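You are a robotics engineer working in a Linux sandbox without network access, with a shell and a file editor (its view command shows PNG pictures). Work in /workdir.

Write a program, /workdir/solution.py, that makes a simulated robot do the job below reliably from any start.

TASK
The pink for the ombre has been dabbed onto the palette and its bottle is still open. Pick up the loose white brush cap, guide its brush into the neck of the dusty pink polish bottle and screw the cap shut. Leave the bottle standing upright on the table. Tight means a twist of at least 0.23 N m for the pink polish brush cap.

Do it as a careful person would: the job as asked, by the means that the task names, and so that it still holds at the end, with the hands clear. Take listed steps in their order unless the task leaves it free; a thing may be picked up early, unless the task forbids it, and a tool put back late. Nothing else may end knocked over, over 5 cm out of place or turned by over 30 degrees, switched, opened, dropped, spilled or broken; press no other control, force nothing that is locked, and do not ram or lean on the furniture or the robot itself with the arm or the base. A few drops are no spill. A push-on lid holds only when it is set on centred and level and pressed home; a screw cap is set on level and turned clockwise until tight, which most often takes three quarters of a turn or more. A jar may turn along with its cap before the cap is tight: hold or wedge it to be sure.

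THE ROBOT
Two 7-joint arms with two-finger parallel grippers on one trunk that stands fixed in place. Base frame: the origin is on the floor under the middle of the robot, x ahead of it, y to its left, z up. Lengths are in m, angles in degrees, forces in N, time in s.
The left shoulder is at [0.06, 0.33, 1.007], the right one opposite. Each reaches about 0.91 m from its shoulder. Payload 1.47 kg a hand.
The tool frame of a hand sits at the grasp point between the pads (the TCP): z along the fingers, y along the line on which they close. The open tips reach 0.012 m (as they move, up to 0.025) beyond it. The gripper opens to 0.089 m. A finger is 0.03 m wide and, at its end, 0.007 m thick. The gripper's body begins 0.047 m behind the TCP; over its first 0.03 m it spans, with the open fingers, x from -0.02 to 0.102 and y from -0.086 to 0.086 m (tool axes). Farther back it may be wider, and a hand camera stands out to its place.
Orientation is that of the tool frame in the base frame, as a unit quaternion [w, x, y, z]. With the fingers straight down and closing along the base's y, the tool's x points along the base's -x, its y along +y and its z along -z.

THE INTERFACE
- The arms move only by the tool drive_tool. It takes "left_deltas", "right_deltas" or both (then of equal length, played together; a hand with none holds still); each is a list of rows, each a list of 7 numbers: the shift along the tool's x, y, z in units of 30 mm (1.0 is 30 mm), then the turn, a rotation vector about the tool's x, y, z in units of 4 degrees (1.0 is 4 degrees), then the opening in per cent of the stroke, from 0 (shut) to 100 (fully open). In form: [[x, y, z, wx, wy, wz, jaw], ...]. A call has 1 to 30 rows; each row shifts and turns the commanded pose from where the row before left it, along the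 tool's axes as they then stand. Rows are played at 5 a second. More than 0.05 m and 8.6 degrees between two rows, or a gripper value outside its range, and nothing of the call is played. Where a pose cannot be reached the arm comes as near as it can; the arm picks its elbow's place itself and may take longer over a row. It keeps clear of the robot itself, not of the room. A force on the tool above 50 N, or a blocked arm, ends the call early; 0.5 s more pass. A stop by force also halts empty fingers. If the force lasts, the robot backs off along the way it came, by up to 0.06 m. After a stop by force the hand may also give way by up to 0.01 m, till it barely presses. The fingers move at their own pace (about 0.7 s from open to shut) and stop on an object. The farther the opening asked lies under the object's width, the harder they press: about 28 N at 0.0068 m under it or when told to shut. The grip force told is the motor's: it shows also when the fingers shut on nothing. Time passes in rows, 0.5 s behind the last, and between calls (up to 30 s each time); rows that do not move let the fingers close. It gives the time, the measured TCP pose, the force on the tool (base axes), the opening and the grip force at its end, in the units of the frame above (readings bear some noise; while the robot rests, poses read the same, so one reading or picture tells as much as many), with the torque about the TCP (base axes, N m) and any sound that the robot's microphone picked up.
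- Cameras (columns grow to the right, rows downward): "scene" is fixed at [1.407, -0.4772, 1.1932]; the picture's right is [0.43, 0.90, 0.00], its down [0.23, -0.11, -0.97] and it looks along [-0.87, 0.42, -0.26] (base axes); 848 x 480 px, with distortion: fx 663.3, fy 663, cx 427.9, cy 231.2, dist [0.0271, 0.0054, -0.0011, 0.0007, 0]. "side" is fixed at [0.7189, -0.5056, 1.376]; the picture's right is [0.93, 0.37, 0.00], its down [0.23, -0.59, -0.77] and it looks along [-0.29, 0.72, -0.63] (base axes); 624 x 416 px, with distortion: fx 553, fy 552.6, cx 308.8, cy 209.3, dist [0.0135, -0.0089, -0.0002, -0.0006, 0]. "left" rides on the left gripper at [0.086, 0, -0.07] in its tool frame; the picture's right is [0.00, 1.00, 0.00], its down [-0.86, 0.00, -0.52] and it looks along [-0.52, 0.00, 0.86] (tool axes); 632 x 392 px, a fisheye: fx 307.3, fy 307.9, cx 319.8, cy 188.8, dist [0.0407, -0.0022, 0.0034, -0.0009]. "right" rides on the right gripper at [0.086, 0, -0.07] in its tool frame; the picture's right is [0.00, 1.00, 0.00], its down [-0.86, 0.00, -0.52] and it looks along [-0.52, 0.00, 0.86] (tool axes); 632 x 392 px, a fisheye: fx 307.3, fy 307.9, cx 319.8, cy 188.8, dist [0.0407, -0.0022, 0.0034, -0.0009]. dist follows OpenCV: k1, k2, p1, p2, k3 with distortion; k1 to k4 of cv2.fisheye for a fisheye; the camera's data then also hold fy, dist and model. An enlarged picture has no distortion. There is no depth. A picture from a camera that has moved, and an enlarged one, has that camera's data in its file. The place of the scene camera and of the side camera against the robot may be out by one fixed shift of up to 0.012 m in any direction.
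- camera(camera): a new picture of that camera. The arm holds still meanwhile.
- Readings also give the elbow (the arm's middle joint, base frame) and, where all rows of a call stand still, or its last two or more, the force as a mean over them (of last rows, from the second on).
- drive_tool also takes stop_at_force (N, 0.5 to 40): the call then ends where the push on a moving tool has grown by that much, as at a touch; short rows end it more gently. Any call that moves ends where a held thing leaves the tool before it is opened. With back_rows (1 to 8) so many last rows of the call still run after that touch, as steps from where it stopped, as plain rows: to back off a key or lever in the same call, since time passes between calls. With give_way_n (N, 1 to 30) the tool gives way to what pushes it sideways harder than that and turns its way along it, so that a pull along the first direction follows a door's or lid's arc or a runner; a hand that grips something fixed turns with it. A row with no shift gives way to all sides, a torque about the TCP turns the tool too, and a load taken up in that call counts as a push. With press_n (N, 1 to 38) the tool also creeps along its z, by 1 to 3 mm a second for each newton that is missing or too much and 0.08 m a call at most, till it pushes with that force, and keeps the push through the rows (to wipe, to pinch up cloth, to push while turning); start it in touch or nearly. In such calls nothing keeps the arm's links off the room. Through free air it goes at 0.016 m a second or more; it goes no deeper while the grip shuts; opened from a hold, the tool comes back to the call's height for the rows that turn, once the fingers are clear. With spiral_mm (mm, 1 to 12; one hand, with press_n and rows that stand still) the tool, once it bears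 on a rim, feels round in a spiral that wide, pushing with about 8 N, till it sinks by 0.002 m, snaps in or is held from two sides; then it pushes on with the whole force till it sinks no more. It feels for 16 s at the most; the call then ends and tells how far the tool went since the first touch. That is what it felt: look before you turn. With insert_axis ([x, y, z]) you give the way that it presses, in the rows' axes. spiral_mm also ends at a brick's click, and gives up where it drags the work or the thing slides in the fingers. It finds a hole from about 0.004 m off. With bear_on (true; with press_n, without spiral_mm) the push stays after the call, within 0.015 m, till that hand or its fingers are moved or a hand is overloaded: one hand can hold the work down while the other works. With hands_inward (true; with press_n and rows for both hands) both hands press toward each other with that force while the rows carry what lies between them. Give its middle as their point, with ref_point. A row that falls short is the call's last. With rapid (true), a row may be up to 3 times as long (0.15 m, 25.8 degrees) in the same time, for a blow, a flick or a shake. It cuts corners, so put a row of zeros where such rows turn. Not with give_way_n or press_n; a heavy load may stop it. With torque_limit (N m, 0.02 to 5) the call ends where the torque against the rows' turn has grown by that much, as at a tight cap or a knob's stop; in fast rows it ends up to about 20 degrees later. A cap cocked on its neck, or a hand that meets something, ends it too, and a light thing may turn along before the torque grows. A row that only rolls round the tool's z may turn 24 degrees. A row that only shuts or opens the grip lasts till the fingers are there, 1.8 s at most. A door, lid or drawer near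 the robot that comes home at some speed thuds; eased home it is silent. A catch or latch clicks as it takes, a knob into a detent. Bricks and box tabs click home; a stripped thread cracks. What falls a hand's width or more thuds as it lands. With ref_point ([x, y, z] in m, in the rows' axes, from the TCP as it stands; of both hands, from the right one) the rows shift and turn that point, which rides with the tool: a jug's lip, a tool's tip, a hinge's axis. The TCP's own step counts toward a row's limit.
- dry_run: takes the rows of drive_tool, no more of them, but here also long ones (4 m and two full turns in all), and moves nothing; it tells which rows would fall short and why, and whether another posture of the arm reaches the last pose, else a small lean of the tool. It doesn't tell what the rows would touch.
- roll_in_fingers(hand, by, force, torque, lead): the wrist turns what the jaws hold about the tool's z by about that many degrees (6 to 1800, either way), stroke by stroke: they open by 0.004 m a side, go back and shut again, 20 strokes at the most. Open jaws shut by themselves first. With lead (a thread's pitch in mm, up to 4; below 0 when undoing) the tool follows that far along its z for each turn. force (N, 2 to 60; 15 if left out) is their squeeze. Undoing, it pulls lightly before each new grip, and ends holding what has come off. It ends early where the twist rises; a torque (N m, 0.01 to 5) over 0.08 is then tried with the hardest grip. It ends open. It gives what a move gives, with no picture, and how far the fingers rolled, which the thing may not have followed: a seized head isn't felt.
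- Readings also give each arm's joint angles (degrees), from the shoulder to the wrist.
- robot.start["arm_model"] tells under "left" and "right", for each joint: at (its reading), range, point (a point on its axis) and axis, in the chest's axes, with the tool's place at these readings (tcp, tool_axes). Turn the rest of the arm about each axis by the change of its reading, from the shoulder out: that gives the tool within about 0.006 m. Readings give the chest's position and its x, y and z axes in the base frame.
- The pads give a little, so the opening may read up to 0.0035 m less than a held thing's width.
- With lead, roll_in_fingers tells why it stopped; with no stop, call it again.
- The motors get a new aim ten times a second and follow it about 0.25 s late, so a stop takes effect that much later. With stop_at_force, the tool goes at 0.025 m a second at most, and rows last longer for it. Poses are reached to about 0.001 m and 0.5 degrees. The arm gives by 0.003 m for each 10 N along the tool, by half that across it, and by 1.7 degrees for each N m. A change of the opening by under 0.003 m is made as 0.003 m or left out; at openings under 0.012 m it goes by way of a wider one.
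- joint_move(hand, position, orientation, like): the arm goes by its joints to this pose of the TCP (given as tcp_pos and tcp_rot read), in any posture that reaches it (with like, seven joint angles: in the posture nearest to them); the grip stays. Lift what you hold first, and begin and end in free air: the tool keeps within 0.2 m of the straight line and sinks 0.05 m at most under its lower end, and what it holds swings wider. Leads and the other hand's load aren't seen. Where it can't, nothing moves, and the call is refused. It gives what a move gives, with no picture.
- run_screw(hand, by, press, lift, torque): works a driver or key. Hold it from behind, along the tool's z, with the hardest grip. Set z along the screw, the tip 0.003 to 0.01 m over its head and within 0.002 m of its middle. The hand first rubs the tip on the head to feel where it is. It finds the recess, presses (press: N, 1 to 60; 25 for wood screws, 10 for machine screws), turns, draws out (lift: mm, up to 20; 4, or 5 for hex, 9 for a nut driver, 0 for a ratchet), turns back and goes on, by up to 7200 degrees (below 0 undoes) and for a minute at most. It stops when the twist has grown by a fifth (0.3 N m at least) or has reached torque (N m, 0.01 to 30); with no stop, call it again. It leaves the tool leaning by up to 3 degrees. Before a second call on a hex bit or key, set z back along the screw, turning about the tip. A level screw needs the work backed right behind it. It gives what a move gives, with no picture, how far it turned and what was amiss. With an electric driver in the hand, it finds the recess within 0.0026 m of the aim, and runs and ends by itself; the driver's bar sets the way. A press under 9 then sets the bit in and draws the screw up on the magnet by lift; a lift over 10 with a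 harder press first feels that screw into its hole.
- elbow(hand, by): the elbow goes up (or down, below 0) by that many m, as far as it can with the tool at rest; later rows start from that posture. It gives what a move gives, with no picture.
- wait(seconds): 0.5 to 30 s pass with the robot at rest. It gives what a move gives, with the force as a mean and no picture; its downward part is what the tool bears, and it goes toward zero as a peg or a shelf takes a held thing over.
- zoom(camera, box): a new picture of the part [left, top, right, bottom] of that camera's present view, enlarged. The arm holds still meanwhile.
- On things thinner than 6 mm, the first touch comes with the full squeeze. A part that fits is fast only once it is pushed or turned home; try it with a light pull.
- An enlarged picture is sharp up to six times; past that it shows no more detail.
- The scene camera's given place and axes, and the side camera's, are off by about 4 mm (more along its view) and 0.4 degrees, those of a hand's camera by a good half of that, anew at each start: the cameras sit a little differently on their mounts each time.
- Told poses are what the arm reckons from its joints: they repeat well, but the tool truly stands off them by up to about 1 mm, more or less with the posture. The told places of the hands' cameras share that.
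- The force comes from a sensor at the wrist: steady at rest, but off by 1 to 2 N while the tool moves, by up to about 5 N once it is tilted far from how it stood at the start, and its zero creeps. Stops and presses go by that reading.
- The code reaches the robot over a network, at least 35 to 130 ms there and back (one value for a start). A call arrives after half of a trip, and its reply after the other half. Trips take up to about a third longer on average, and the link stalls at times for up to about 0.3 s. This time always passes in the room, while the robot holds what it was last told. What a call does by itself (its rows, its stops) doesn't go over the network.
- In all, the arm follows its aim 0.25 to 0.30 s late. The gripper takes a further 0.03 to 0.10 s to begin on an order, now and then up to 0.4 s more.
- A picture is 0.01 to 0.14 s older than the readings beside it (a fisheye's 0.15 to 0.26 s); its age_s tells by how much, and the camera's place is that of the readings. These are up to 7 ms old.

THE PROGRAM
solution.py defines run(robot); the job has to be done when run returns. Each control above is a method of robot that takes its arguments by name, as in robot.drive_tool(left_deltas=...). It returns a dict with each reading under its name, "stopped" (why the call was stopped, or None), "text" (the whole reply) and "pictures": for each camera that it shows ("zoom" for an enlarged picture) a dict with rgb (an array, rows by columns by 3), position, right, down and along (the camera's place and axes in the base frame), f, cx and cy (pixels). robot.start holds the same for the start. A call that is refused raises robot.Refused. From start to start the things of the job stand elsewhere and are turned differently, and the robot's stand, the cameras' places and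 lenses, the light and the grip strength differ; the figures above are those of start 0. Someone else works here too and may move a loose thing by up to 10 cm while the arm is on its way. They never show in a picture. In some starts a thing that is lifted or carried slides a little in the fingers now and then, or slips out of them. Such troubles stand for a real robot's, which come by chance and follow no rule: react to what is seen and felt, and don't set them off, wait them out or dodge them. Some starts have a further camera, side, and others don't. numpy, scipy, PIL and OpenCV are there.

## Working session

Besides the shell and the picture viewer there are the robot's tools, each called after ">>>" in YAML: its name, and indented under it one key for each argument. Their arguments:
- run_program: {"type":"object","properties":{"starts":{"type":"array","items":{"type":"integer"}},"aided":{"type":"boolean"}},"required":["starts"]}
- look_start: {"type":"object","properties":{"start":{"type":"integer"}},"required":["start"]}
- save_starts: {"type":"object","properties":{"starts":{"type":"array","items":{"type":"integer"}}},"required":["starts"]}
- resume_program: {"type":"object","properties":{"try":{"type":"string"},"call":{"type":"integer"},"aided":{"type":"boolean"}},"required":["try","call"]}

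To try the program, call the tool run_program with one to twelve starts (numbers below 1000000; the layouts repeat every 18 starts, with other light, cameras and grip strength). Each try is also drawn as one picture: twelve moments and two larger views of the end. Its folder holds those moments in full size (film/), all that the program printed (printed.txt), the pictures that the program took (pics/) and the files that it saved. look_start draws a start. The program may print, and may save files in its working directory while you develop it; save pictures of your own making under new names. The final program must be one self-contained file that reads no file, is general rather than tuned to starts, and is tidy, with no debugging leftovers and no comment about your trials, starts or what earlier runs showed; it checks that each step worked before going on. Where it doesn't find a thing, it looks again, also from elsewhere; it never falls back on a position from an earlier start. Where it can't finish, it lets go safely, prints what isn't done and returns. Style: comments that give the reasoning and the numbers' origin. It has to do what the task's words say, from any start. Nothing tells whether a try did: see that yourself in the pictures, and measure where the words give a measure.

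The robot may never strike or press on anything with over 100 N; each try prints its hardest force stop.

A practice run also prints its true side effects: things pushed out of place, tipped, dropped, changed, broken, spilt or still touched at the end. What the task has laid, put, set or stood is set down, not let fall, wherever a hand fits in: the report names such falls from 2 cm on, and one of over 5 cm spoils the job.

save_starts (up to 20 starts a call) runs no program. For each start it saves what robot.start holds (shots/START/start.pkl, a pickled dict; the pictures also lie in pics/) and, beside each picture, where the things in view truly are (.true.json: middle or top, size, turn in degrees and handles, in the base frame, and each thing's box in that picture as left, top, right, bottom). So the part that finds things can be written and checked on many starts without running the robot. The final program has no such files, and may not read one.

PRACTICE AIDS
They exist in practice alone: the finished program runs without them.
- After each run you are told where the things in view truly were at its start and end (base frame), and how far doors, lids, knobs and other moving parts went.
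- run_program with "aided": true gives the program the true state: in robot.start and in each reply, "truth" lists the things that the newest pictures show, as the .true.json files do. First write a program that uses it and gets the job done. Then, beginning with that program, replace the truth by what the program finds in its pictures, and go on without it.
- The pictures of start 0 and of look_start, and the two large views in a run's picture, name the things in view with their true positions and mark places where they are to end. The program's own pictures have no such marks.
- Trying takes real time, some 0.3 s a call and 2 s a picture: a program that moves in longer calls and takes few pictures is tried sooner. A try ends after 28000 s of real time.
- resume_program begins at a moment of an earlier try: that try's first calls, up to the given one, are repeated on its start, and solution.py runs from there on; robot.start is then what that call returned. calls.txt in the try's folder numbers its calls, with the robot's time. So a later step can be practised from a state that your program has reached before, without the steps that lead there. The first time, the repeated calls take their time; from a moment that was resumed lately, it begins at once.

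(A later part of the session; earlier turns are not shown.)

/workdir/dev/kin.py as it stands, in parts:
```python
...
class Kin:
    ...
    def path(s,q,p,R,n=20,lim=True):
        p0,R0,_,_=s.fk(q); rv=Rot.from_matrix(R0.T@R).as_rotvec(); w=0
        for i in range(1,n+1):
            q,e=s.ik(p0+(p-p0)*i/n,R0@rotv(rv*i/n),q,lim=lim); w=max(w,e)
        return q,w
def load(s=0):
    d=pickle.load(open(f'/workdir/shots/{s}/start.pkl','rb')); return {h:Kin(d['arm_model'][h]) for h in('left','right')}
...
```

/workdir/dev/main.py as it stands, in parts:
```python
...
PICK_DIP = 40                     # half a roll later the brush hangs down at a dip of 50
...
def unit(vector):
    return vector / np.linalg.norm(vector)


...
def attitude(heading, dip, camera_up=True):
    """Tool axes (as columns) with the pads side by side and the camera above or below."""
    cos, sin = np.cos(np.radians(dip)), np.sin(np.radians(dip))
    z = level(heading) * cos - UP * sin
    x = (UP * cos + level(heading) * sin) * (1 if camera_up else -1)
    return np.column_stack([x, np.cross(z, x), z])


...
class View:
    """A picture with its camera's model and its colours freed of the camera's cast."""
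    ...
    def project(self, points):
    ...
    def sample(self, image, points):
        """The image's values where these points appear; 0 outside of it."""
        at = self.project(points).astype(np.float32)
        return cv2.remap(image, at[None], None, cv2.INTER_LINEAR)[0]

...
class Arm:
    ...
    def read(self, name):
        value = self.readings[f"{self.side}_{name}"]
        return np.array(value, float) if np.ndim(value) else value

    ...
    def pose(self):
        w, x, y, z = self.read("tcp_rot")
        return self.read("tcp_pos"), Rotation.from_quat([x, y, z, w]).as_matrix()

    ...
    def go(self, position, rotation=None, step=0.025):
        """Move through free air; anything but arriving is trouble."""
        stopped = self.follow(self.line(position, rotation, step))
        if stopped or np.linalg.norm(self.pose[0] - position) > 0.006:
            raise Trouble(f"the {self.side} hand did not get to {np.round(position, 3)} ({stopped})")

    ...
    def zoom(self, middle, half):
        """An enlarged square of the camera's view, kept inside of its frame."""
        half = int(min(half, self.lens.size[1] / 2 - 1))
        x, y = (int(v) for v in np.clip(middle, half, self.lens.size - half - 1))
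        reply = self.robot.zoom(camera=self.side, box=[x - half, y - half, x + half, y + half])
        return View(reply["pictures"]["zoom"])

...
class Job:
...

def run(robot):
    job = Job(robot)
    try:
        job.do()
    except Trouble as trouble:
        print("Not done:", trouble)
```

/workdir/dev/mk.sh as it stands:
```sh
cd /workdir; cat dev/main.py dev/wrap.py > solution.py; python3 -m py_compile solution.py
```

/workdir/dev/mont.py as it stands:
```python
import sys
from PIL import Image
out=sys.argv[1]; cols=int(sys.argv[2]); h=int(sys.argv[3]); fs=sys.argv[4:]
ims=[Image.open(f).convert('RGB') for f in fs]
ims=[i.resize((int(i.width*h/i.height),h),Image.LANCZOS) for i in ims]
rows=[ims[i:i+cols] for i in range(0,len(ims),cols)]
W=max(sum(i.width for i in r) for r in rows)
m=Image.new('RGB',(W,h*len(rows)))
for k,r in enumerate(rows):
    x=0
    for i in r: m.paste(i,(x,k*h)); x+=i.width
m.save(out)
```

```bash
cd /workdir && cat runs/011_start2/dev.log | cut -c1-300 | sed -n 14,75p
```

```text
  #6 t=11.2 left n=1 p=[0.7999, 0.0189, 0.8488] F=[0.6, 0.3, -0.1] w=0.0598 g=0.1 q=[  44   61  -40   75  127   45 -111]
  #7 t=15.6 left n=22 p=[0.7995, 0.0185, 0.7832] F=[0.7, 0.0, 0.6] w=0.0598 g=0.0 q=[  42   69  -38   72  133   46 -116] stopped in row 19 (left hand): the force on the tool changed by as much as was asked; the commanded pose now lies on the row's line, as far along as the tool got
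  #8 t=16.4 left n=1 p=[0.8006, 0.0192, 0.7892] F=[0.7, 0.5, -0.7] w=0.0598 g=0.0 q=[  42   68  -38   72  133   46 -116]
> close_on_bottle
> see_bottle
  #9 zoom left bottle=[0.809, 0.013, 0.787] yaw 57.0 tilt 0 cap=[0.66, -0.215, 0.772] yaw 90.0 tilt 91
< see_bottle [0.8081 0.0106 0.7633] foot [0.8091 0.0132 0.7546]
  #10 t=17.4 left n=1 p=[0.8006, 0.0191, 0.7891] F=[0.7, 0.6, -0.6] w=0.0598 g=0.1 q=[  42   68  -38   72  133   46 -116]
  #11 t=18.8 left n=1 p=[0.8014, 0.0195, 0.789] F=[0.5, 0.4, -0.3] w=0.0333 g=27.9 q=[  42   68  -38   72  133   46 -116]
  #12 t=19.8 left n=2 p=[0.8014, 0.0196, 0.789] F=[0.6, 0.5, -0.3] w=0.0333 g=28.1 q=[  42   68  -38   72  133   46 -116]
< close_on_bottle True foot [0.8095 0.0106 0.7608]
< straddle True foot [0.8095 0.0106 0.7608]
< take_bottle None foot [0.8095 0.0106 0.7608]
> carry_bottle
  #13 t=21.2 left n=4 p=[0.801, 0.019, 0.8009] F=[0.6, 0.6, -0.9] w=0.0333 g=28.0 q=[  42   67  -38   73  132   45 -115]
  #14 t=25.7 left n=19 p=[0.5765, 0.023, 0.8007] F=[1.0, 0.6, -0.3] w=0.0329 g=27.2 q=[  52   42  -40  118  117   73 -141]
  #15 t=26.8 left n=11 p=[0.5771, 0.0232, 0.8007] F=[1.0, 0.7, 0.4] w=0.0329 g=28.2 q=[  52   42  -40  118  117   73 -141] stopped in row 3 (left hand): the force on the tool changed by as much as was asked; the commanded pose now lies on the row's line, as far along as the tool got
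  #16 t=27.8 left n=1 p=[0.577, 0.0232, 0.8007] F=[0.9, 0.7, 0.0] w=0.0598 g=0.0 q=[  52   42  -40  118  117   73 -141]
  #17 t=28.8 left n=2 p=[0.5771, 0.0232, 0.8007] F=[1.0, 0.6, 0.0] w=0.0598 g=0.0 q=[  52   42  -40  118  117   73 -141]
< carry_bottle None foot [0.5802 0.0115 0.7608]
> close_on_bottle
> see_bottle
  #18 zoom left bottle=[0.58, 0.009, 0.787] yaw 27.0 tilt 0 cap=[0.66, -0.215, 0.772] yaw 90.0 tilt 91
< see_bottle [0.5791 0.0072 0.762 ] foot [0.5802 0.0115 0.7608]
  #19 t=30.4 left n=4 p=[0.5766, 0.0181, 0.789] F=[1.0, 0.8, 0.0] w=0.0598 g=0.0 q=[  52   43  -39  117  118   72 -141]
  #20 t=31.6 left n=1 p=[0.5761, 0.0179, 0.7893] F=[0.9, 0.8, 0.0] w=0.0333 g=27.7 q=[  52   43  -39  117  118   72 -141]
  #21 t=32.6 left n=2 p=[0.5761, 0.0179, 0.7893] F=[0.8, 0.8, 0.2] w=0.0333 g=28.0 q=[  52   43  -39  117  118   72 -141]
< close_on_bottle True foot [0.5792 0.0063 0.7608]
  #22 zoom left bottle=[0.578, 0.009, 0.788] yaw 26.0 tilt 0 cap=[0.66, -0.215, 0.772] yaw 90.0 tilt 91
mouth_in -> [0.5765 0.0099 0.8212]
> take_cap
> search_cap
  #23 t=34.1 right n=3 p=[0.5809, -0.3198, 0.9613] F=[-1.2, 0.5, -0.6] w=0.036 g=0.1 q=[  28   34  -60   99   68  102 -135]
  #24 zoom right bottle=[0.578, 0.009, 0.788] yaw 26.0 tilt 0 cap=[0.66, -0.215, 0.772] yaw 90.0 tilt 91
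lying_cap_in -> (array([ 0.664 , -0.1814,  0.7726]), array([-0.0008,  1.    ,  0.    ]))
< search_cap (array([ 0.664 , -0.1814,  0.7726]), array([-0.0008,  1.    ,  0.    ])) foot [0.5792 0.0063 0.7608]
  #25 t=36.1 right n=6 p=[0.6647, -0.2425, 0.8812] F=[-0.8, 0.7, -0.6] w=0.036 g=0.0 q=[  25   49  -49   85   80   95 -131]
  #26 zoom right bottle=[0.578, 0.009, 0.788] yaw 26.0 tilt 0 cap=[0.66, -0.215, 0.772] yaw 90.0 tilt 91
lying_cap_in -> (array([ 0.6627, -0.1816,  0.7726]), array([-0.0021,  1.    ,  0.    ]))
  #27 t=37.5 right n=3 p=[0.6632, -0.2427, 0.8265] F=[-1.0, 1.1, -0.7] w=0.036 g=0.1 q=[  24   54  -48   86   84   93 -135]
  #28 zoom right bottle=[0.578, 0.009, 0.788] yaw 26.0 tilt 0 cap=[0.66, -0.215, 0.772] yaw 90.0 tilt 91
lying_cap_in -> (array([ 0.6621, -0.1818,  0.7726]), array([-0.0043,  1.    , -0.    ]))
  #29 t=38.5 right n=1 p=[0.6634, -0.2424, 0.8217] F=[-0.9, 0.5, -0.9] w=0.036 g=0.1 q=[  24   55  -48   86   84   93 -135]
  #30 t=40.7 right n=8 p=[0.6631, -0.2426, 0.7908] F=[-0.9, 1.3, -0.6] w=0.036 g=0.1 q=[  23   58  -46   85   85   91 -137]
  #31 t=41.7 right n=1 p=[0.6632, -0.2426, 0.791] F=[-0.8, 1.2, -0.3] w=0.0234 g=27.6 q=[  23   58  -46   85   85   91 -137]
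  #32 t=42.8 right n=2 p=[0.6632, -0.2426, 0.791] F=[-0.9, 1.3, 0.0] w=0.0234 g=27.4 q=[  23   58  -46   85   85   91 -137]
  #33 t=45.0 right n=8 p=[0.6627, -0.2419, 0.8807] F=[-0.9, 1.4, -1.3] w=0.0234 g=27.8 q=[  25   49  -50   85   80   96 -131]
< take_cap None foot [0.5792 0.0063 0.7608]
> hang_brush
  #34 t=48.2 right n=13 p=[0.5794, -0.1436, 0.8865] F=[-0.7, 0.4, -0.8] w=0.0234 g=27.7 q=[ 55  36 -61 110  79  82 -39]
  #35 t=49.8 right n=13 p=[0.5796, -0.1434, 0.8873] F=[-0.5, 1.0, -0.6] w=0.0 g=22.7 q=[ 58  36 -64 111  79  81  -2] stopped in row 6 (right hand): the held thing left the tool; the commanded pose is now the measured one
< hang_brush TROUBLE the right hand did not get to [ 0.579 -0.144  0.886] (stopped in row 6 (right hand): the held thing left the tool; the commanded pose is now the measured one)
< do TROUBLE the right hand did not get to [ 0.579 -0.144  0.886] (stopped in row 6 (right hand): the held thing left the tool; the commanded pose is now the measured one)
```

```bash
cd /workdir
python3 - <<'EOF'
src=open('dev/main.py').read()
src=src[:src.index('def run(robot)')]
src+='''
def run(robot):
    np.set_printoptions(suppress=True,precision=4,linewidth=200)
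    j=Job(robot); r=j.right
    r.go(np.array([0.52,-0.32,1.0]),attitude(90,PICK_DIP))
    def call(rows,**k):
        d=robot.drive_tool(right_deltas=rows,**k); j.readings.update(d); return d
    p0=r.pose[0]
    print('zero rows')
    for i in range(12):
        call([[0,0,0,0,0,0,40]]); print((r.pose[0]-p0)*1000, r.read('moment'), j.left.read('moment'))
    print('still 6 rows')
    for i in range(8):
        call([[0,0,0,0,0,0,40]]*6); print((r.pose[0]-p0)*1000, r.read('moment'), j.left.read('moment'), j.left.read('ft_force'))
    print('wait')
    for i in range(8):
        j.readings.update(robot.wait(seconds=1.0)); print((r.pose[0]-p0)*1000, r.read('moment'), j.left.read('moment'), j.left.read('ft_force'))
    print('to and fro')
    for i in range(24):
        call([[0.3,0,0,0,0,0,40],[-0.3,0,0,0,0,0,40]]); print((r.pose[0]-p0)*1000)
    print('to and fro 2 calls')
    for i in range(12):
        call([[0.3,0,0,0,1,0,40]]); call([[0,0,0,0,-1,0,40],[-0.3,0,0,0,0,0,40]]); print((r.pose[0]-p0)*1000)
    print('grip')
    for i in range(12):
        call([[0,0,0,0,0,0,10+30*(i%2)]]); print((r.pose[0]-p0)*1000)
    import json
    d=robot.dry_run(right_deltas=[[0,0,5,0,0,0,40]]); print({k:v for k,v in d.items() if k!='pictures'})
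    d=robot.dry_run(right_deltas=[[0,0,5,0,0,0,40],[10,0,20,0,0,0,40]]); print({k:v for k,v in d.items() if k!='pictures'})
    d=robot.dry_run(right_deltas=[[0,0,0,0,0,-30,40]]); print({k:v for k,v in d.items() if k!='pictures'})
    print(json.dumps(robot.start['arm_model']['right']))
'''
open('solution.py','w').write(src)
EOF
cat dev/kin.py; python3 - <<'EOF'
import json,glob
for f in glob.glob('/workdir/shots/2/pics/*side.true.json')+glob.glob('/workdir/shots/2/pics/*scene.true.json'):
    for t in json.load(open(f)): print({k:t[k] for k in t if k in('name','centre','size','yaw')})
    break
EOF
```

```text
import sys; sys.path.insert(0,'/workdir/dev')
from base import *
import pickle
class Kin:
    def __init__(s,m,chest=np.array([0,0,1.007])):
        s.q0=np.radians(m['at']); s.lim=np.radians(m['range']); s.P=np.array(m['point'])+chest; s.A=np.array([unit(a) for a in m['axis']])
        s.p=np.array(m['tcp'])+chest; s.R=Rot.from_matrix(np.array(m['tool_axes']).T).as_matrix()
    def fk(s,q):
        R=np.eye(3);t=np.zeros(3);Ps=[];As=[]
        for i in range(7):
            Ps.append(R@s.P[i]+t);As.append(R@s.A[i])
            Ri=rotv(s.A[i]*(q[i]-s.q0[i])); t=R@(s.P[i]-Ri@s.P[i])+t; R=R@Ri
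        return R@s.p+t,R@s.R,np.array(Ps),np.array(As)
    def ik(s,p,R,q,it=60,lim=True):
        q=q.copy()
        for _ in range(it):
            p0,R0,Ps,As=s.fk(q)
            e=np.r_[p-p0,0.25*Rot.from_matrix(R@R0.T).as_rotvec()]
            if np.linalg.norm(e)<2e-4: break
            J=np.vstack([np.cross(As,p0-Ps).T,0.25*As.T])
            dq=J.T@np.linalg.solve(J@J.T+1e-4*np.eye(6),e)
            dq*=min(1,0.2/np.abs(dq).max()); q=q+dq
            if lim: q=np.clip(q,s.lim[:,0],s.lim[:,1])
        return q,np.linalg.norm(e)
    def path(s,q,p,R,n=20,lim=True):
        p0,R0,_,_=s.fk(q); rv=Rot.from_matrix(R0.T@R).as_rotvec(); w=0
        for i in range(1,n+1):
            q,e=s.ik(p0+(p-p0)*i/n,R0@rotv(rv*i/n),q,lim=lim); w=max(w,e)
        return q,w
def load(s=0):
    d=pickle.load(open(f'/workdir/shots/{s}/start.pkl','rb')); return {h:Kin(d['arm_model'][h]) for h in('left','right')}
if __name__=='__main__':
    np.set_printoptions(suppress=True,linewidth=200)
    K=load(0); r=K['right']; l=K['left']
    for cap in [(0.71,-0.165),(0.76,-0.165),(0.66,-0.215),(0.71,-0.115)]:
        q,e=r.path(r.q0,np.array([*cap,0.775]),frame(90,45,True),lim=False); print('pick',cap,np.degrees(q).round(),round(e,4),r.fk(q)[2][3].round(2))
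    q,e=r.path(q,np.array([0.58,-0.1,0.9]),frame(90,45,True),lim=False)
    for sgn in (1,-1):
        q1,e=r.path(q,np.array([0.58,-0.05,0.9]),frame(90,45,True)@rotv([0,0,sgn*np.pi/2]),lim=False)
        q1,e=r.path(q1,np.array([0.58,0,0.85]),frame(90,45,False),lim=False); print('roll',sgn,np.degrees(q1).round(),e)
        for az in (130,110,90,70,50,30,10):
            q1,e=r.path(q1,np.array([0.58,0,0.825]),frame(az,45,False),lim=False); print('   az',az,np.degrees(q1).round(),round(e,4),r.fk(q1)[2][3].round(2))
    for sgn in (1,-1):
      q=l.q0
      q,e=l.path(q,np.array([0.5,0.15,0.9]),frame(-90,60,True)@rotv([0,0,sgn*1.]),lim=False)
      for az in (-110,-90,-70,-50,-30):
        q,e=l.path(q,np.array([0.58,0,0.785]),frame(az,25,True),lim=False); print('left az',az,np.degrees(q).round(),round(e,4),l.fk(q)[2][3].round(2))
{}
{}
```

>>> run_program:
  starts: [0]
  aided: true

```text
start 0: the program ran to its end; ended at 98 s after 92 calls; force stops 0; side effects: none; picture: runs/012_start0/film.png
truly, at the start (base frame, m): pink polish bottle middle [0.561, 0.102, 0.787], turned 25.0 degrees; pink polish brush cap middle [0.71, -0.165, 0.772], turned 90.0 degrees; red nail tip middle [0.775, 0.244, 0.79], turned -170.0 degrees; ombre sponge middle [0.77, -0.175, 0.768]; tip stand middle [0.78, 0.245, 0.775], turned -170.0 degrees; dotting tool middle [0.723, 0.39, 0.764], turned 179.0 degrees
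truly, at the end (base frame, m): pink polish bottle middle [0.561, 0.102, 0.787], turned 25.0 degrees; pink polish brush cap middle [0.71, -0.165, 0.772], turned 90.0 degrees; ombre sponge middle [0.77, -0.175, 0.768]; purple gel nail tip middle [0.769, -0.524, 0.79], turned 170.0 degrees; filter drawer middle [0.858, -0.37, 0.802], slid to -0.0 (shut 0.0, open 0.132); tip stand middle [0.775, -0.525, 0.775], turned 170.0 degrees; pleated filter middle [0.873, -0.37, 0.806], turned -90.0 degrees; red nail tip middle [0.775, 0.244, 0.79], turned -170.0 degrees; collector fan middle [0.874, -0.37, 0.782], turned to 0.0 degrees (shut 0.0, open 360.0); tip stand middle [0.78, 0.245, 0.775], turned -170.0 degrees; dust collector middle [0.885, -0.37, 0.793], turned -90.0 degrees; dotting tool middle [0.723, 0.39, 0.764], turned 179.0 degrees; buffing block middle [0.78, -0.595, 0.772], turned -6.0 degrees
truly, parts that move: filter drawer slides from 0 (shut) to 132 (open) mm: -0 at the start, -0 to -0 on the way, -0 at the end; collector fan turns from 0 (shut) to 360 (open) degrees: 0 at the start, 0 to 0 on the way, 0 at the end
, 0.787], 'size': [0.032, 0.034, 0.055], 'yaw': 25.0, 'tilt': 0, 'foot_top_z': [0.76, 0.815]}, {'name': 'pink polish brush cap', 'centre': [0.71, -0.165, 0.772], 'size': [0.024, 0.024, 0.067], 'yaw': 90.0, 'tilt': 91, 'foot_top_z': [0.759, 0.784]}, {'name': 'ombre sponge', 'centre': [0.77, -0.175, 0.768], 'corners': [[0.799, -0.185, 0.767], [0.791, -0.153, 0.767], [0.74, -0.165, 0.769], [0.749, -0.198, 0.775]], 'top_z': 0.776}, {'name': 'purple gel nail tip', 'centre': [0.769, -0.524, 0.79], 'size': [0.033, 0.012, 0.004], 'yaw': 170.0, 'tilt': 1, 'foot_top_z': [0.788, 0.793]}, {'name': 'filter drawer', 'centre': [0.858, -0.37, 0.802], 'handles':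 [[0.776, -0.37, 0.807]], 'moves': 'slides', 'axis': [-1.0, 0.0, 0.0], 'now': -0.0, 'shut_open': [0.0, 0.132]}, {'name': 'tip stand', 'centre': [0.775, -0.525, 0.775], 'size': [0.032, 0.032, 0.03], 'yaw': 170.0, 'tilt': 0, 'foot_top_z': [0.76, 0.79]}, {'name': 'pleated filter', 'centre': [0.873, -0.37, 0.806], 'size': [0.124, 0.112, 0.01], 'yaw': -90.0, 'tilt': 0, 'foot_top_z': [0.801, 0.811]}, {'name': 'red nail tip', 'centre': [0.775, 0.244, 0.79], 'size': [0.033, 0.012, 0.004], 'yaw': -170.0, 'tilt': 1, 'foot_top_z': [0.788, 0.793]}, {'name': 'tip stand', 'centre': [0.78, 0.245, 0.775], 'size': [0.032, 0.032, 0.03], 'yaw': -170.0, 'tilt': 0, 'foot_top_z': [0.76, 0.79]}, {'name': 'dust collector', 'centre': [0.885, -0.37, 0.793], 'size': [0.19, 0.17, 0.066], 'yaw': -90.0, 'tilt': 0, 'foot_top_z': [0.76, 0.826]}, {'name': 'dotting tool', 'centre': [0.723, 0.39, 0.764], 'size': [0.009, 0.009, 0.13], 'yaw': 179.0, 'tilt': 90, 'foot_top_z': [0.759, 0.77]}, {'name': 'buffing block', 'centre': [0.78, -0.595, 0.772], 'size': [0.095, 0.025, 0.025], 'yaw': -6.0, 'tilt': 0, 'foot_top_z': [0.76, 0.785]}]}
{"at": [81.68, -27.15, -49.3, 122.5, -20.75, 76.85, -139.33], "range": [[-175.0, 175.0], [-116.0, 118.0], [-175.0, 175.0], [-3.0, 181.0], [-175.0, 175.0], [-95.0, 178.0], [-175.0, 175.0]], "point": [[0.06, -0.33, 0.0], [0.06, -0.33, 0.0], [0.0406, -0.4623, 0.2607], [0.0844, -0.4379, 0.2763], [0.368, -0.2309, 0.2691], [0.368, -0.2309, 0.2691], [0.4256, -0.1813, 0.1721]], "axis": [[0.0, 0.0, 1.0], [-0.9895, 0.1448, 0.0], [-0.0661, -0.4515, 0.8898], [-0.5476, 0.7619, 0.346], [0.739, 0.6342, -0.2272], [-0.6511, 0.759, 0.001], [-0.0004, 0.001, -1.0]], "slides": [false, false, false, false, false, false, false], "tcp": [0.4255, -0.1811, 0.0223], "tool_axes": [[-1.0, 0.0007, 0.0004], [0.0007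, 1.0, 0.001], [-0.0004, 0.001, -1.0]]}
```

```bash
cd /workdir && cut -c1-420 runs/012_start0/printed.txt | head -90; python3 - <<'EOF'
import json,glob
for f in glob.glob('/workdir/shots/2/pics/*.true.json'):
    d=json.load(open(f)); print(f,type(d), list(d)[:3] if isinstance(d,dict) else '')
EOF
```

```text
zero rows
[ 0.  -0.3 -0.2] [ 0.28 -0.27 -0.26] [ 0.   -0.01  0.  ]
[ 0.  -0.3 -0.2] [ 0.26 -0.26 -0.24] [ 0.02 -0.02  0.  ]
[ 0.  -0.3 -0.2] [ 0.26 -0.25 -0.23] [-0.02 -0.01  0.  ]
[ 0.  -0.3 -0.2] [ 0.29 -0.25 -0.24] [ 0.02 -0.05  0.  ]
[ 0.  -0.3 -0.2] [ 0.26 -0.27 -0.25] [-0.01  0.01  0.  ]
[ 0.  -0.3 -0.2] [ 0.28 -0.27 -0.25] [-0.02 -0.03  0.  ]
[ 0.  -0.3 -0.2] [ 0.27 -0.26 -0.25] [0.03 0.01 0.  ]
[ 0.  -0.3 -0.2] [ 0.27 -0.27 -0.26] [-0.03 -0.03  0.  ]
[ 0.  -0.3 -0.2] [ 0.27 -0.26 -0.23] [0. 0. 0.]
[ 0.  -0.3 -0.2] [ 0.28 -0.26 -0.24] [-0.02 -0.03  0.  ]
[ 0.  -0.3 -0.2] [ 0.27 -0.26 -0.25] [ 0.01 -0.02  0.  ]
[ 0.  -0.3 -0.2] [ 0.28 -0.27 -0.25] [-0.01  0.03  0.  ]
still 6 rows
[ 0.  -0.3 -0.2] [ 0.27 -0.27 -0.25] [ 0.02 -0.03  0.  ] [-0.2 -0.1 -0.3]
[ 0.  -0.3 -0.2] [ 0.27 -0.27 -0.25] [ 0.03 -0.01  0.  ] [ 0.  -0.2 -0.2]
[ 0.  -0.3 -0.2] [ 0.26 -0.27 -0.25] [ 0.01 -0.03  0.  ] [-0.2 -0.1 -0.3]
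[ 0.  -0.3 -0.2] [ 0.29 -0.25 -0.23] [ 0.   -0.04  0.  ] [-0.2  0.  -0.4]
[ 0.  -0.3 -0.2] [ 0.27 -0.26 -0.24] [ 0.01 -0.03  0.  ] [-0.2 -0.1 -0.2]
[ 0.  -0.3 -0.2] [ 0.28 -0.27 -0.25] [0.02 0.   0.  ] [ 0.  -0.2 -0.4]
[ 0.  -0.3 -0.2] [ 0.27 -0.28 -0.26] [-0.01 -0.02  0.  ] [-0.1  0.  -0.5]
[ 0.  -0.3 -0.2] [ 0.28 -0.28 -0.26] [ 0.   -0.02  0.  ] [-0.1 -0.1 -0.3]
wait
[ 0.  -0.3 -0.2] [ 0.27 -0.27 -0.25] [ 0.01 -0.07  0.  ] [-0.4 -0.1 -0.2]
[ 0.  -0.3 -0.2] [ 0.26 -0.28 -0.27] [ 0.02 -0.04  0.  ] [-0.3 -0.2 -0.2]
[ 0.  -0.3 -0.2] [ 0.28 -0.25 -0.24] [ 0.02 -0.03  0.  ] [-0.1 -0.1 -0.3]
[ 0.  -0.3 -0.2] [ 0.27 -0.27 -0.26] [ 0.03 -0.02  0.  ] [-0.1 -0.2 -0.3]
[ 0.  -0.3 -0.2] [ 0.28 -0.26 -0.25] [ 0.01 -0.01  0.  ] [ 0.  -0.1 -0.3]
[ 0.  -0.3 -0.2] [ 0.27 -0.27 -0.25] [ 0.01 -0.06  0.  ] [-0.3 -0.1 -0.3]
[ 0.  -0.3 -0.2] [ 0.26 -0.26 -0.26] [ 0.03 -0.08  0.  ] [-0.5 -0.2 -0.3]
[ 0.  -0.3 -0.2] [ 0.28 -0.25 -0.23] [ 0.03 -0.01  0.  ] [-0.1 -0.2  0. ]
to and fro
[ 0.4  0.3 -0.4]
[0.  0.  0.2]
[-0.1  0.5 -1. ]
[-0.5 -0.2 -0.3]
[ 0.3  0.3 -1. ]
[-0.2  0.7 -0.2]
[ 0.1  0.8 -0.2]
[ 0.5 -0.2 -0.5]
[0.1 0.7 0.3]
[-0.2  0.4 -0.3]
[-0.2  0.  -0.6]
[0. 0. 0.]
[-0.5  0.3 -0.9]
[-0.2  0.1 -0.3]
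[-0.1  0.3 -0.7]
[ 0.3  0.1 -0.1]
[-0.1  0.3 -0.7]
[-0.1  0.2 -0.2]
[-0.5  0.6 -0.4]
[ 0.  -0.4 -0.2]
[-0.2  0.5  0.2]
[0.  0.2 0.4]
[0.  0.1 0. ]
[ 0.1  0.6 -0.1]
to and fro 2 calls
[-0.1  0.1 -0.4]
[ 0.4  0.2 -0.5]
[-0.1  0.8 -0.3]
[ 0.4 -0.2 -0.3]
[ 0.3  0.8 -0.1]
[0.2 0.  0. ]
[0.1 0.6 0. ]
[ 0.1  0.3 -0.3]
[ 0.  -0.1 -0.3]
[-0.3  0.4 -0.4]
[0.  0.4 0. ]
[-0.1  1.  -0.5]
grip
[-0.2  0.6 -0.6]
[-0.2  0.6 -0.5]
[-0.2  0.5 -0.5]
[-0.2  0.6 -0.6]
[-0.2  0.5 -0.6]
[-0.2  0.6 -0.5]
[-0.2  0.5 -0.5]
[-0.2  0.6 -0.5]
[-0.2  0.5 -0.5]
[-0.2  0.6 -0.5]
[-0.2  0.6 -0.5]
[-0.2  0.6 -0.5]
{'stopped': None, 'text': 'every row is in reach', 'every row is in reach': '', 'truth': [{'name': 'pink polish bottle', 'centre': [0.561, 0.102, 0.787], 'size': [0.032, 0.034, 0.055], 'yaw': 25.0, 'tilt': 0, 'foot_top_z': [0.76, 0.815]}, {'name': 'pink polish brush cap', 'centre': [0.71, -0.165, 0.772], 'size': [0.024, 0.024, 0.067], 'yaw': 90.0, 'tilt': 91, 'foot_top_z': [0.759, 0.784]}, {'name': 'ombre sponge', 'c
{'stopped': None, 'text': 'right hand would fall short: row 2 (row 2: joint 1 at its end (1 is at the shoulder); short by 0.202 m and 0.0 degrees; no clear posture reaches the last pose from here)', 'right hand would fall short': 'row 2 (row 2: joint 1 at its end (1 is at the shoulder); short by 0.202 m and 0.0 degrees; no clear posture reaches the last pose from here)', 'truth': [{'name': 'pink polish bottle', 'cent
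{'stopped': None, 'text': 'every row is in reach', 'every row is in reach': '', 'truth': [{'name': 'pink polish bottle', 'centre': [0.561, 0.102, 0.787], 'size': [0.032, 0.034, 0.055], 'yaw': 25.0, 'tilt': 0, 'foot_top_z': [0.76, 0.815]}, {'name': 'pink polish brush cap', 'centre': [0.71, -0.165, 0.772], 'size': [0.024, 0.024, 0.067], 'yaw': 90.0, 'tilt': 91, 'foot_top_z': [0.759, 0.784]}, {'name': 'ombre sponge', 'c
{"at": [81.68, -27.15, -49.3, 122.5, -20.75, 76.85, -139.33], "range": [[-175.0, 175.0], [-116.0, 118.0], [-175.0, 175.0], [-3.0, 181.0], [-175.0, 175.0], [-95.0, 178.0], [-175.0, 175.0]], "point": [[0.06, -0.33, 0.0], [0.06, -0.33, 0.0], [0.0406, -0.4623, 0.2607], [0.0844, -0.4379, 0.2763], [0.368, -0.2309, 0.2691], [0.368, -0.2309, 0.2691], [0.4256, -0.1813, 0.1721]], "axis": [[0.0, 0.0, 1.0], [-0.9895, 0.1448, 0.0
/workdir/shots/2/pics/000_side.true.json <class 'dict'> ['time_s', 'things']
/workdir/shots/2/pics/000_scene.true.json <class 'dict'> ['time_s', 'things']
/workdir/shots/2/pics/000_right.true.json <class 'dict'> ['time_s', 'things']
/workdir/shots/2/pics/000_left.true.json <class 'dict'> ['time_s', 'things']
```

```bash
cd /workdir && sed -n 10,22p runs/011_start2/calls.txt | cut -c1-200; cat > solution.py <<'EOF'
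def run(robot):
    for c in ('left',):
        d=robot.camera(camera=c)
        print([ (t['name'],t['centre'],t.get('tilt'),t.get('foot_top_z')) for t in d['truth'] if 'pink' in t['name']])
EOF
python3 - <<'EOF'
import json,glob
seen={}
for f in glob.glob('/workdir/shots/0/pics/*.true.json'):
    for t in json.load(open(f))['things']: seen[t['name'],tuple(t['centre'])]=t
for t in sorted(seen.values(),key=lambda t:t['centre'][0]):
    if t['centre'][0]<0.93: print(t['name'],t['centre'],t.get('size'),t.get('yaw'),t.get('foot_top_z'))
EOF
```

```text
10 17.4 s drive_tool
11 18.8 s drive_tool
12 19.8 s drive_tool
13 21.2 s drive_tool
14 25.7 s drive_tool
15 26.8 s drive_tool
16 27.8 s drive_tool
17 28.8 s drive_tool
18 28.9 s zoom
19 30.4 s drive_tool
20 31.6 s drive_tool
21 32.6 s drive_tool
22 32.7 s zoom
pink polish bottle [0.561, 0.102, 0.787] [0.032, 0.034, 0.055] 25.0 [0.76, 0.815]
pink polish brush cap [0.71, -0.165, 0.772] [0.024, 0.024, 0.067] 90.0 [0.759, 0.784]
dotting tool [0.723, 0.39, 0.764] [0.009, 0.009, 0.13] 179.0 [0.759, 0.77]
ombre sponge [0.77, -0.175, 0.768] None None None
red nail tip [0.775, 0.244, 0.79] [0.033, 0.012, 0.004] -170.0 [0.788, 0.793]
tip stand [0.78, 0.245, 0.775] [0.032, 0.032, 0.03] -170.0 [0.76, 0.79]
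```

>>> resume_program:
  try: "runs/011_start2"
  call: 13
  aided: true

```text
start 2: the program ran to its end; ended at 21 s after 1 calls; force stops 0; side effects: pink polish is still touched; picture: runs/013_start2/film.png
truly, at the start (base frame, m): pink polish bottle middle [0.809, 0.013, 0.787], turned 57.0 degrees; pink polish brush cap middle [0.66, -0.215, 0.772], turned 90.0 degrees; red nail tip middle [0.725, 0.194, 0.79], turned -170.0 degrees; dotting tool middle [0.673, 0.34, 0.764], turned 179.0 degrees; ombre sponge middle [0.72, -0.225, 0.768]; tip stand middle [0.73, 0.195, 0.775], turned -170.0 degrees; liner brush middle [0.69, 0.345, 0.764], turned -178.0 degrees
truly, at the end (base frame, m): pink polish bottle middle [0.807, 0.011, 0.799], turned 55.0 degrees; bare nail tip middle [0.912, 0.035, 0.801], turned -179.0 degrees; bare nail tip middle [0.912, 0.001, 0.801], turned -177.0 degrees; tip stand middle [0.918, 0.035, 0.785], turned -179.0 degrees; tip stand middle [0.918, 0.001, 0.785], turned -177.0 degrees; stand rail middle [0.918, 0.035, 0.765], turned -90.0 degrees; bare nail tip middle [0.912, 0.069, 0.801], turned 178.0 degrees; bare nail tip middle [0.912, -0.033, 0.801], turned 175.0 degrees; tip stand middle [0.918, 0.069, 0.785], turned 178.0 degrees; tip stand middle [0.918, -0.033, 0.785], turned 175.0 degrees; acrylic palette middle [0.75, -0.096, 0.764], turned -82.0 degrees; ombre nail tip middle [0.913, 0.102, 0.801], turned -176.0 degrees; tip stand middle [0.918, 0.103, 0.785], turned -176.0 degrees; bare nail tip middle [0.795, 0.2, 0.79], turned 175.0 degrees; tip stand middle [0.8, 0.2, 0.775], turned 175.0 degrees; red nail tip middle [0.725, 0.194, 0.79], turned -170.0 degrees
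truly, parts that move: filter drawer slides from 0 (shut) to 132 (open) mm: -0 at the start, -0 to -0 on the way, -0 at the end; pump dish slides from 0 (shut) to 6 (open) mm: -0 at the start, -0 to -0 on the way, -0 at the end; collector switch slides from 0 (shut) to 16 (open) mm: 0 at the start, 0 to 0 on the way, 0 at the end
[('pink polish bottle', [0.807, 0.011, 0.8], 1, [0.772, 0.827])]
```

>>> resume_program:
  try: "runs/011_start2"
  call: 14
  aided: true

```text
start 2: the program ran to its end; ended at 26 s after 1 calls; force stops 0; side effects: pink polish was pushed out of place; pink polish is still touched; picture: runs/014_start2/film.png
truly, at the start (base frame, m): pink polish bottle middle [0.809, 0.013, 0.787], turned 57.0 degrees; pink polish brush cap middle [0.66, -0.215, 0.772], turned 90.0 degrees; red nail tip middle [0.725, 0.194, 0.79], turned -170.0 degrees; dotting tool middle [0.673, 0.34, 0.764], turned 179.0 degrees; ombre sponge middle [0.72, -0.225, 0.768]; tip stand middle [0.73, 0.195, 0.775], turned -170.0 degrees; liner brush middle [0.69, 0.345, 0.764], turned -178.0 degrees
truly, at the end (base frame, m): pink polish bottle middle [0.579, 0.012, 0.788], turned 33.0 degrees; acrylic palette middle [0.75, -0.096, 0.764], turned -82.0 degrees; red nail tip middle [0.725, 0.194, 0.79], turned -170.0 degrees; tip stand middle [0.73, 0.195, 0.775], turned -170.0 degrees; pink polish brush cap middle [0.66, -0.215, 0.772], turned 90.0 degrees; bare nail tip middle [0.795, 0.2, 0.79], turned 175.0 degrees; tip stand middle [0.8, 0.2, 0.775], turned 175.0 degrees; ombre sponge middle [0.72, -0.225, 0.768]; bare nail tip middle [0.912, 0.035, 0.801], turned -179.0 degrees; bare nail tip middle [0.912, 0.001, 0.801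], turned -177.0 degrees; dotting tool middle [0.673, 0.34, 0.764], turned 179.0 degrees; bare nail tip middle [0.912, 0.069, 0.801], turned 178.0 degrees; tip stand middle [0.918, 0.035, 0.785], turned -179.0 degrees; bare nail tip middle [0.912, -0.033, 0.801], turned 175.0 degrees; tip stand middle [0.918, 0.001, 0.785], turned -177.0 degrees; stand rail middle [0.918, 0.035, 0.765], turned -90.0 degrees
[('pink polish bottle', [0.579, 0.012, 0.788], 0, [0.76, 0.815]), ('pink polish brush cap', [0.66, -0.215, 0.772], 91, [0.759, 0.784])]
```

```bash
cd /workdir && ls runs/011_start13/pics runs/011_start10/pics | grep zoom.png | tr '\n' ' '; python3 dev/mont.py /tmp/m.png 4 400 $(ls runs/011_start13/pics/*zoom.png | tail -4) $(ls runs/011_start10/pics/*zoom.png | tail -6 | head -4)
```

```text
004_zoom.png 006_zoom.png 011_zoom.png 015_zoom.png 018_zoom.png 020_zoom.png 022_zoom.png 034_zoom.png 035_zoom.png 037_zoom.png 038_zoom.png 127_zoom.png 134_zoom.png 004_zoom.png 006_zoom.png 011_zoom.png 022_zoom.png 027_zoom.png 029_zoom.png 031_zoom.png 034_zoom.png 046_zoom.png 047_zoom.png 049_zoom.png 050_zoom.png 
```

View /tmp/m.png

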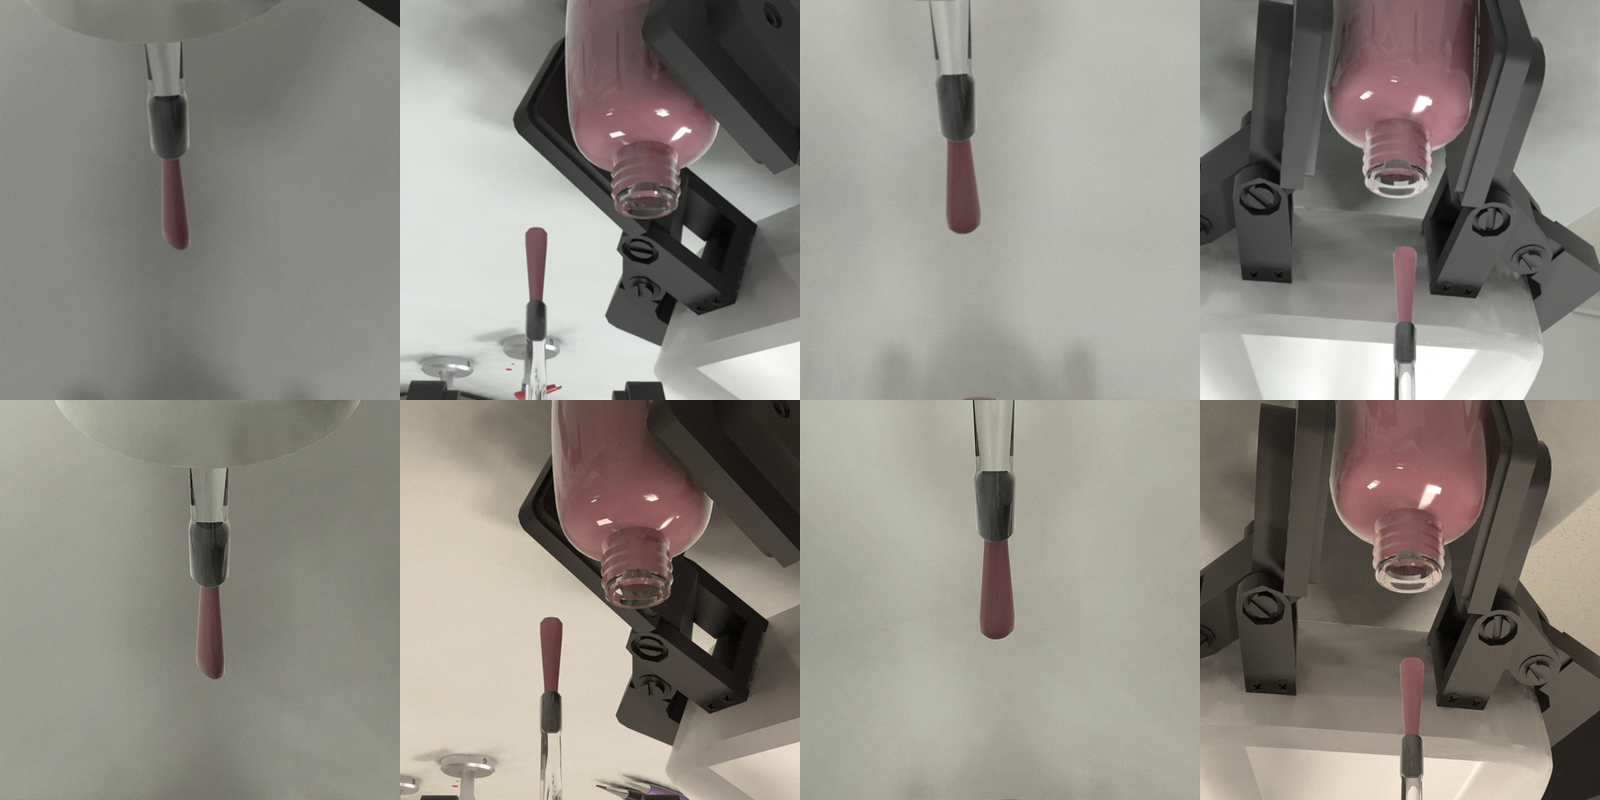

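```bash
cd /workdir && cat > dev/off.py <<'EOF'
import sys,json,glob,numpy as np
sys.path.insert(0,'/workdir/dev')
from PIL import Image
import main as M
np.set_printoptions(suppress=True,precision=4,linewidth=200)
def pic(p):
    d=json.load(open(p.replace('.png','.json'))); d['rgb']=np.array(Image.open(p).convert('RGB')); return d
def view(p): return M.View(pic(p))
EOF
cat runs/011_start13/pics/047_zoom.json; cat > /tmp/t.py <<'EOF'
import sys; sys.path.insert(0,'/workdir/dev')
from off import *
UP=M.UP
def neck_in(view, foot):
    side = M.unit(np.cross(foot - view.position, UP))
    across = np.arange(-0.012, 0.012, 0.0001)
    out=[]
    for height in np.arange(0.044, 0.058, 0.0005):
        pink = across[view.sample(view.redness, foot + height * UP + np.outer(across, side)) > 0.06]
        if len(pink): out.append((round(height*1000,1),round(np.ptp(pink)*1000,1),round((pink.min()+pink.max())*500,2)))
    return out
for s,foot in ((13,(0.581,0.081,0.76)),(10,(0.479,-0.019,0.76)),(0,(0.56,0.101,0.76))):
    fs=sorted(glob.glob(f'runs/011_start{s}/pics/*zoom.png'))
    fs=[f for f in fs if int(f.split('/')[-1][:3])<70][-4:]
    for f in fs[1::2]:
        print(f,[tuple(map(float,x)) for x in neck_in(view(f),np.array(foot))])
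# table edge
import pickle
d=pickle.load(open('shots/10/start.pkl','rb'))
v=M.View(d['pictures']['right'])
for x in np.arange(0.25,0.5,0.02): print(round(x,2), v.project(np.array([x,-0.3,0.76])).round(), v.sample(v.brightness,np.array([[x,-0.3,0.76]])))
EOF
python3 /tmp/t.py
```

```text
{"position": [0.5095, -0.0453, 0.8836], "right": [-0.7894, 0.6138, -0.008], "down": [0.1894, 0.2558, 0.948], "along": [0.584, 0.7468, -0.3181], "f": 1269.9, "cx": 215.4, "cy": 485.2, "age_s": 0.234}runs/011_start13/pics/047_zoom.png [(44.0, 20.3, -0.05), (44.5, 19.0, -0.1), (45.0, 17.8, -0.0), (45.5, 16.3, 0.15), (46.0, 15.3, 0.45), (46.5, 14.3, 0.25), (47.0, 13.2, -0.2), (47.5, 11.6, 0.5), (48.0, 12.8, 0.1), (48.5, 13.2, 0.2), (49.0, 13.2, -0.0), (49.5, 12.7, -0.05), (50.0, 12.6, 0.2), (50.5, 13.3, 0.05), (51.0, 13.1, 0.05), (51.5, 12.4, -0.0), (52.0, 6.5, -0.05), (52.5, 8.2, 1.3), (53.0, 10.8, 0.5), (53.5, 11.8, 0.1), (54.0, 11.8, 0.1), (54.5, 11.4, 0.1), (55.0, 10.6, 0.1), (55.5, 8.9, 0.55), (56.0, 9.3, -0.05), (56.5, 7.4, -0.3), (57.0, 2.8, 0.2)]
runs/011_start13/pics/050_zoom.png [(44.0, 16.1, -1.05), (44.5, 12.9, -1.45), (45.0, 12.1, -0.75), (45.5, 11.2, -0.1), (46.0, 11.3, -0.05), (46.5, 11.2, -0.1), (47.0, 10.6, -0.3), (47.5, 11.0, -0.1), (48.0, 11.3, -0.05), (48.5, 11.3, -0.05), (49.0, 11.2, -0.1), (49.5, 11.3, 0.05), (50.0, 9.5, 1.05), (50.5, 7.9, -0.55), (51.0, 10.1, 0.45), (51.5, 7.8, -0.6), (52.0, 5.1, -0.05)]
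runs/011_start10/pics/035_zoom.png [(44.0, 20.6, -0.2), (44.5, 19.5, -0.25), (45.0, 20.1, 0.75), (45.5, 18.9, 0.85), (46.0, 17.7, 1.25), (46.5, 16.8, 1.1), (47.0, 13.2, -0.4), (47.5, 16.0, 0.6), (48.0, 15.8, 0.3), (48.5, 15.0, -0.1), (49.0, 14.0, -0.2), (49.5, 13.7, -0.05), (50.0, 14.0, -0.5), (50.5, 14.0, -0.5), (51.0, 13.3, -0.35), (51.5, 11.3, 0.45), (52.0, 11.0, -0.5), (52.5, 11.3, -0.25), (53.0, 12.2, -0.5), (53.5, 12.5, -0.45), (54.0, 12.3, -0.45), (54.5, 11.6, -0.4), (55.0, 10.7, -0.35), (55.5, 10.3, -0.45), (56.0, 9.8, -0.6), (56.5, 8.1, -0.65), (57.0, 4.4, -0.7)]
runs/011_start10/pics/038_zoom.png [(44.0, 21.0, -1.5), (44.5, 19.7, -1.55), (45.0, 18.2, -1.7), (45.5, 16.5, -1.65), (46.0, 14.6, -1.5), (46.5, 12.5, -1.75), (47.0, 11.6, -1.3), (47.5, 11.5, -1.35), (48.0, 12.3, -1.95), (48.5, 11.6, -1.4), (49.0, 11.7, -1.35), (49.5, 11.5, -1.35), (50.0, 11.5, -1.35), (50.5, 11.5, -1.15), (51.0, 8.6, -1.2), (51.5, 10.6, -1.2), (52.0, 11.0, -1.2), (52.5, 9.6, -1.3), (53.0, 5.9, -1.25), (53.5, 1.0, -0.8)]
runs/011_start0/pics/035_zoom.png [(44.0, 23.0, 0.4), (44.5, 22.5, 0.65), (45.0, 21.9, 0.65), (45.5, 21.6, 1.0), (46.0, 20.6, 1.0), (46.5, 19.6, 1.1), (47.0, 17.2, 0.6), (47.5, 16.8, 1.2), (48.0, 16.0, 1.5), (48.5, 13.7, 0.55), (49.0, 11.6, 0.9), (49.5, 13.8, 0.4), (50.0, 14.0, 0.4), (50.5, 13.9, 0.35), (51.0, 13.0, 0.3), (51.5, 12.7, 0.35), (52.0, 13.1, 0.25), (52.5, 13.2, 0.3), (53.0, 12.6, 0.4), (53.5, 9.5, 0.75), (54.0, 10.7, 0.35), (54.5, 11.5, 0.35), (55.0, 11.8, 0.3), (55.5, 11.9, 0.25), (56.0, 11.4, 0.3), (56.5, 10.7, 0.35), (57.0, 9.0, 0.9), (57.5, 9.7, 0.15), (58.0, 8.5, 0.15)]
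runs/011_start0/pics/038_zoom.png [(44.0, 23.9, -0.05), (44.5, 23.9, -0.05), (45.0, 23.6, 0.1), (45.5, 22.8, 0.1), (46.0, 21.9, 0.05), (46.5, 21.0, 0.1), (47.0, 19.9, 0.05), (47.5, 18.2, -0.0), (48.0, 16.0, -0.0), (48.5, 14.1, 0.05), (49.0, 12.1, -0.15), (49.5, 11.9, 0.05), (50.0, 11.0, 0.4), (50.5, 10.3, 0.15), (51.0, 10.5, 0.45), (51.5, 11.1, 0.45), (52.0, 11.2, 0.4), (52.5, 11.1, 0.35), (53.0, 11.1, 0.45), (53.5, 9.8, 1.3), (54.0, 10.1, 1.25), (54.5, 10.6, 0.6), (55.0, 10.7, 0.65), (55.5, 6.1, 0.45), (56.0, 2.8, 0.6)]
0.25 [[299. -98.]] [0.]
0.27 [[299. -79.]] [0.]
0.29 [[299. -59.]] [0.]
0.31 [[299. -39.]] [0.]
0.33 [[299. -19.]] [0.]
0.35 [[300.   1.]] [0.7745]
0.37 [[300.  22.]] [0.7781]
0.39 [[300.  42.]] [0.8231]
0.41 [[301.  62.]] [0.9289]
0.43 [[301.  81.]] [1.0006]
0.45 [[301. 100.]] [0.9866]
0.47 [[302. 118.]] [0.9719]
0.49 [[302. 135.]] [0.9509]
```

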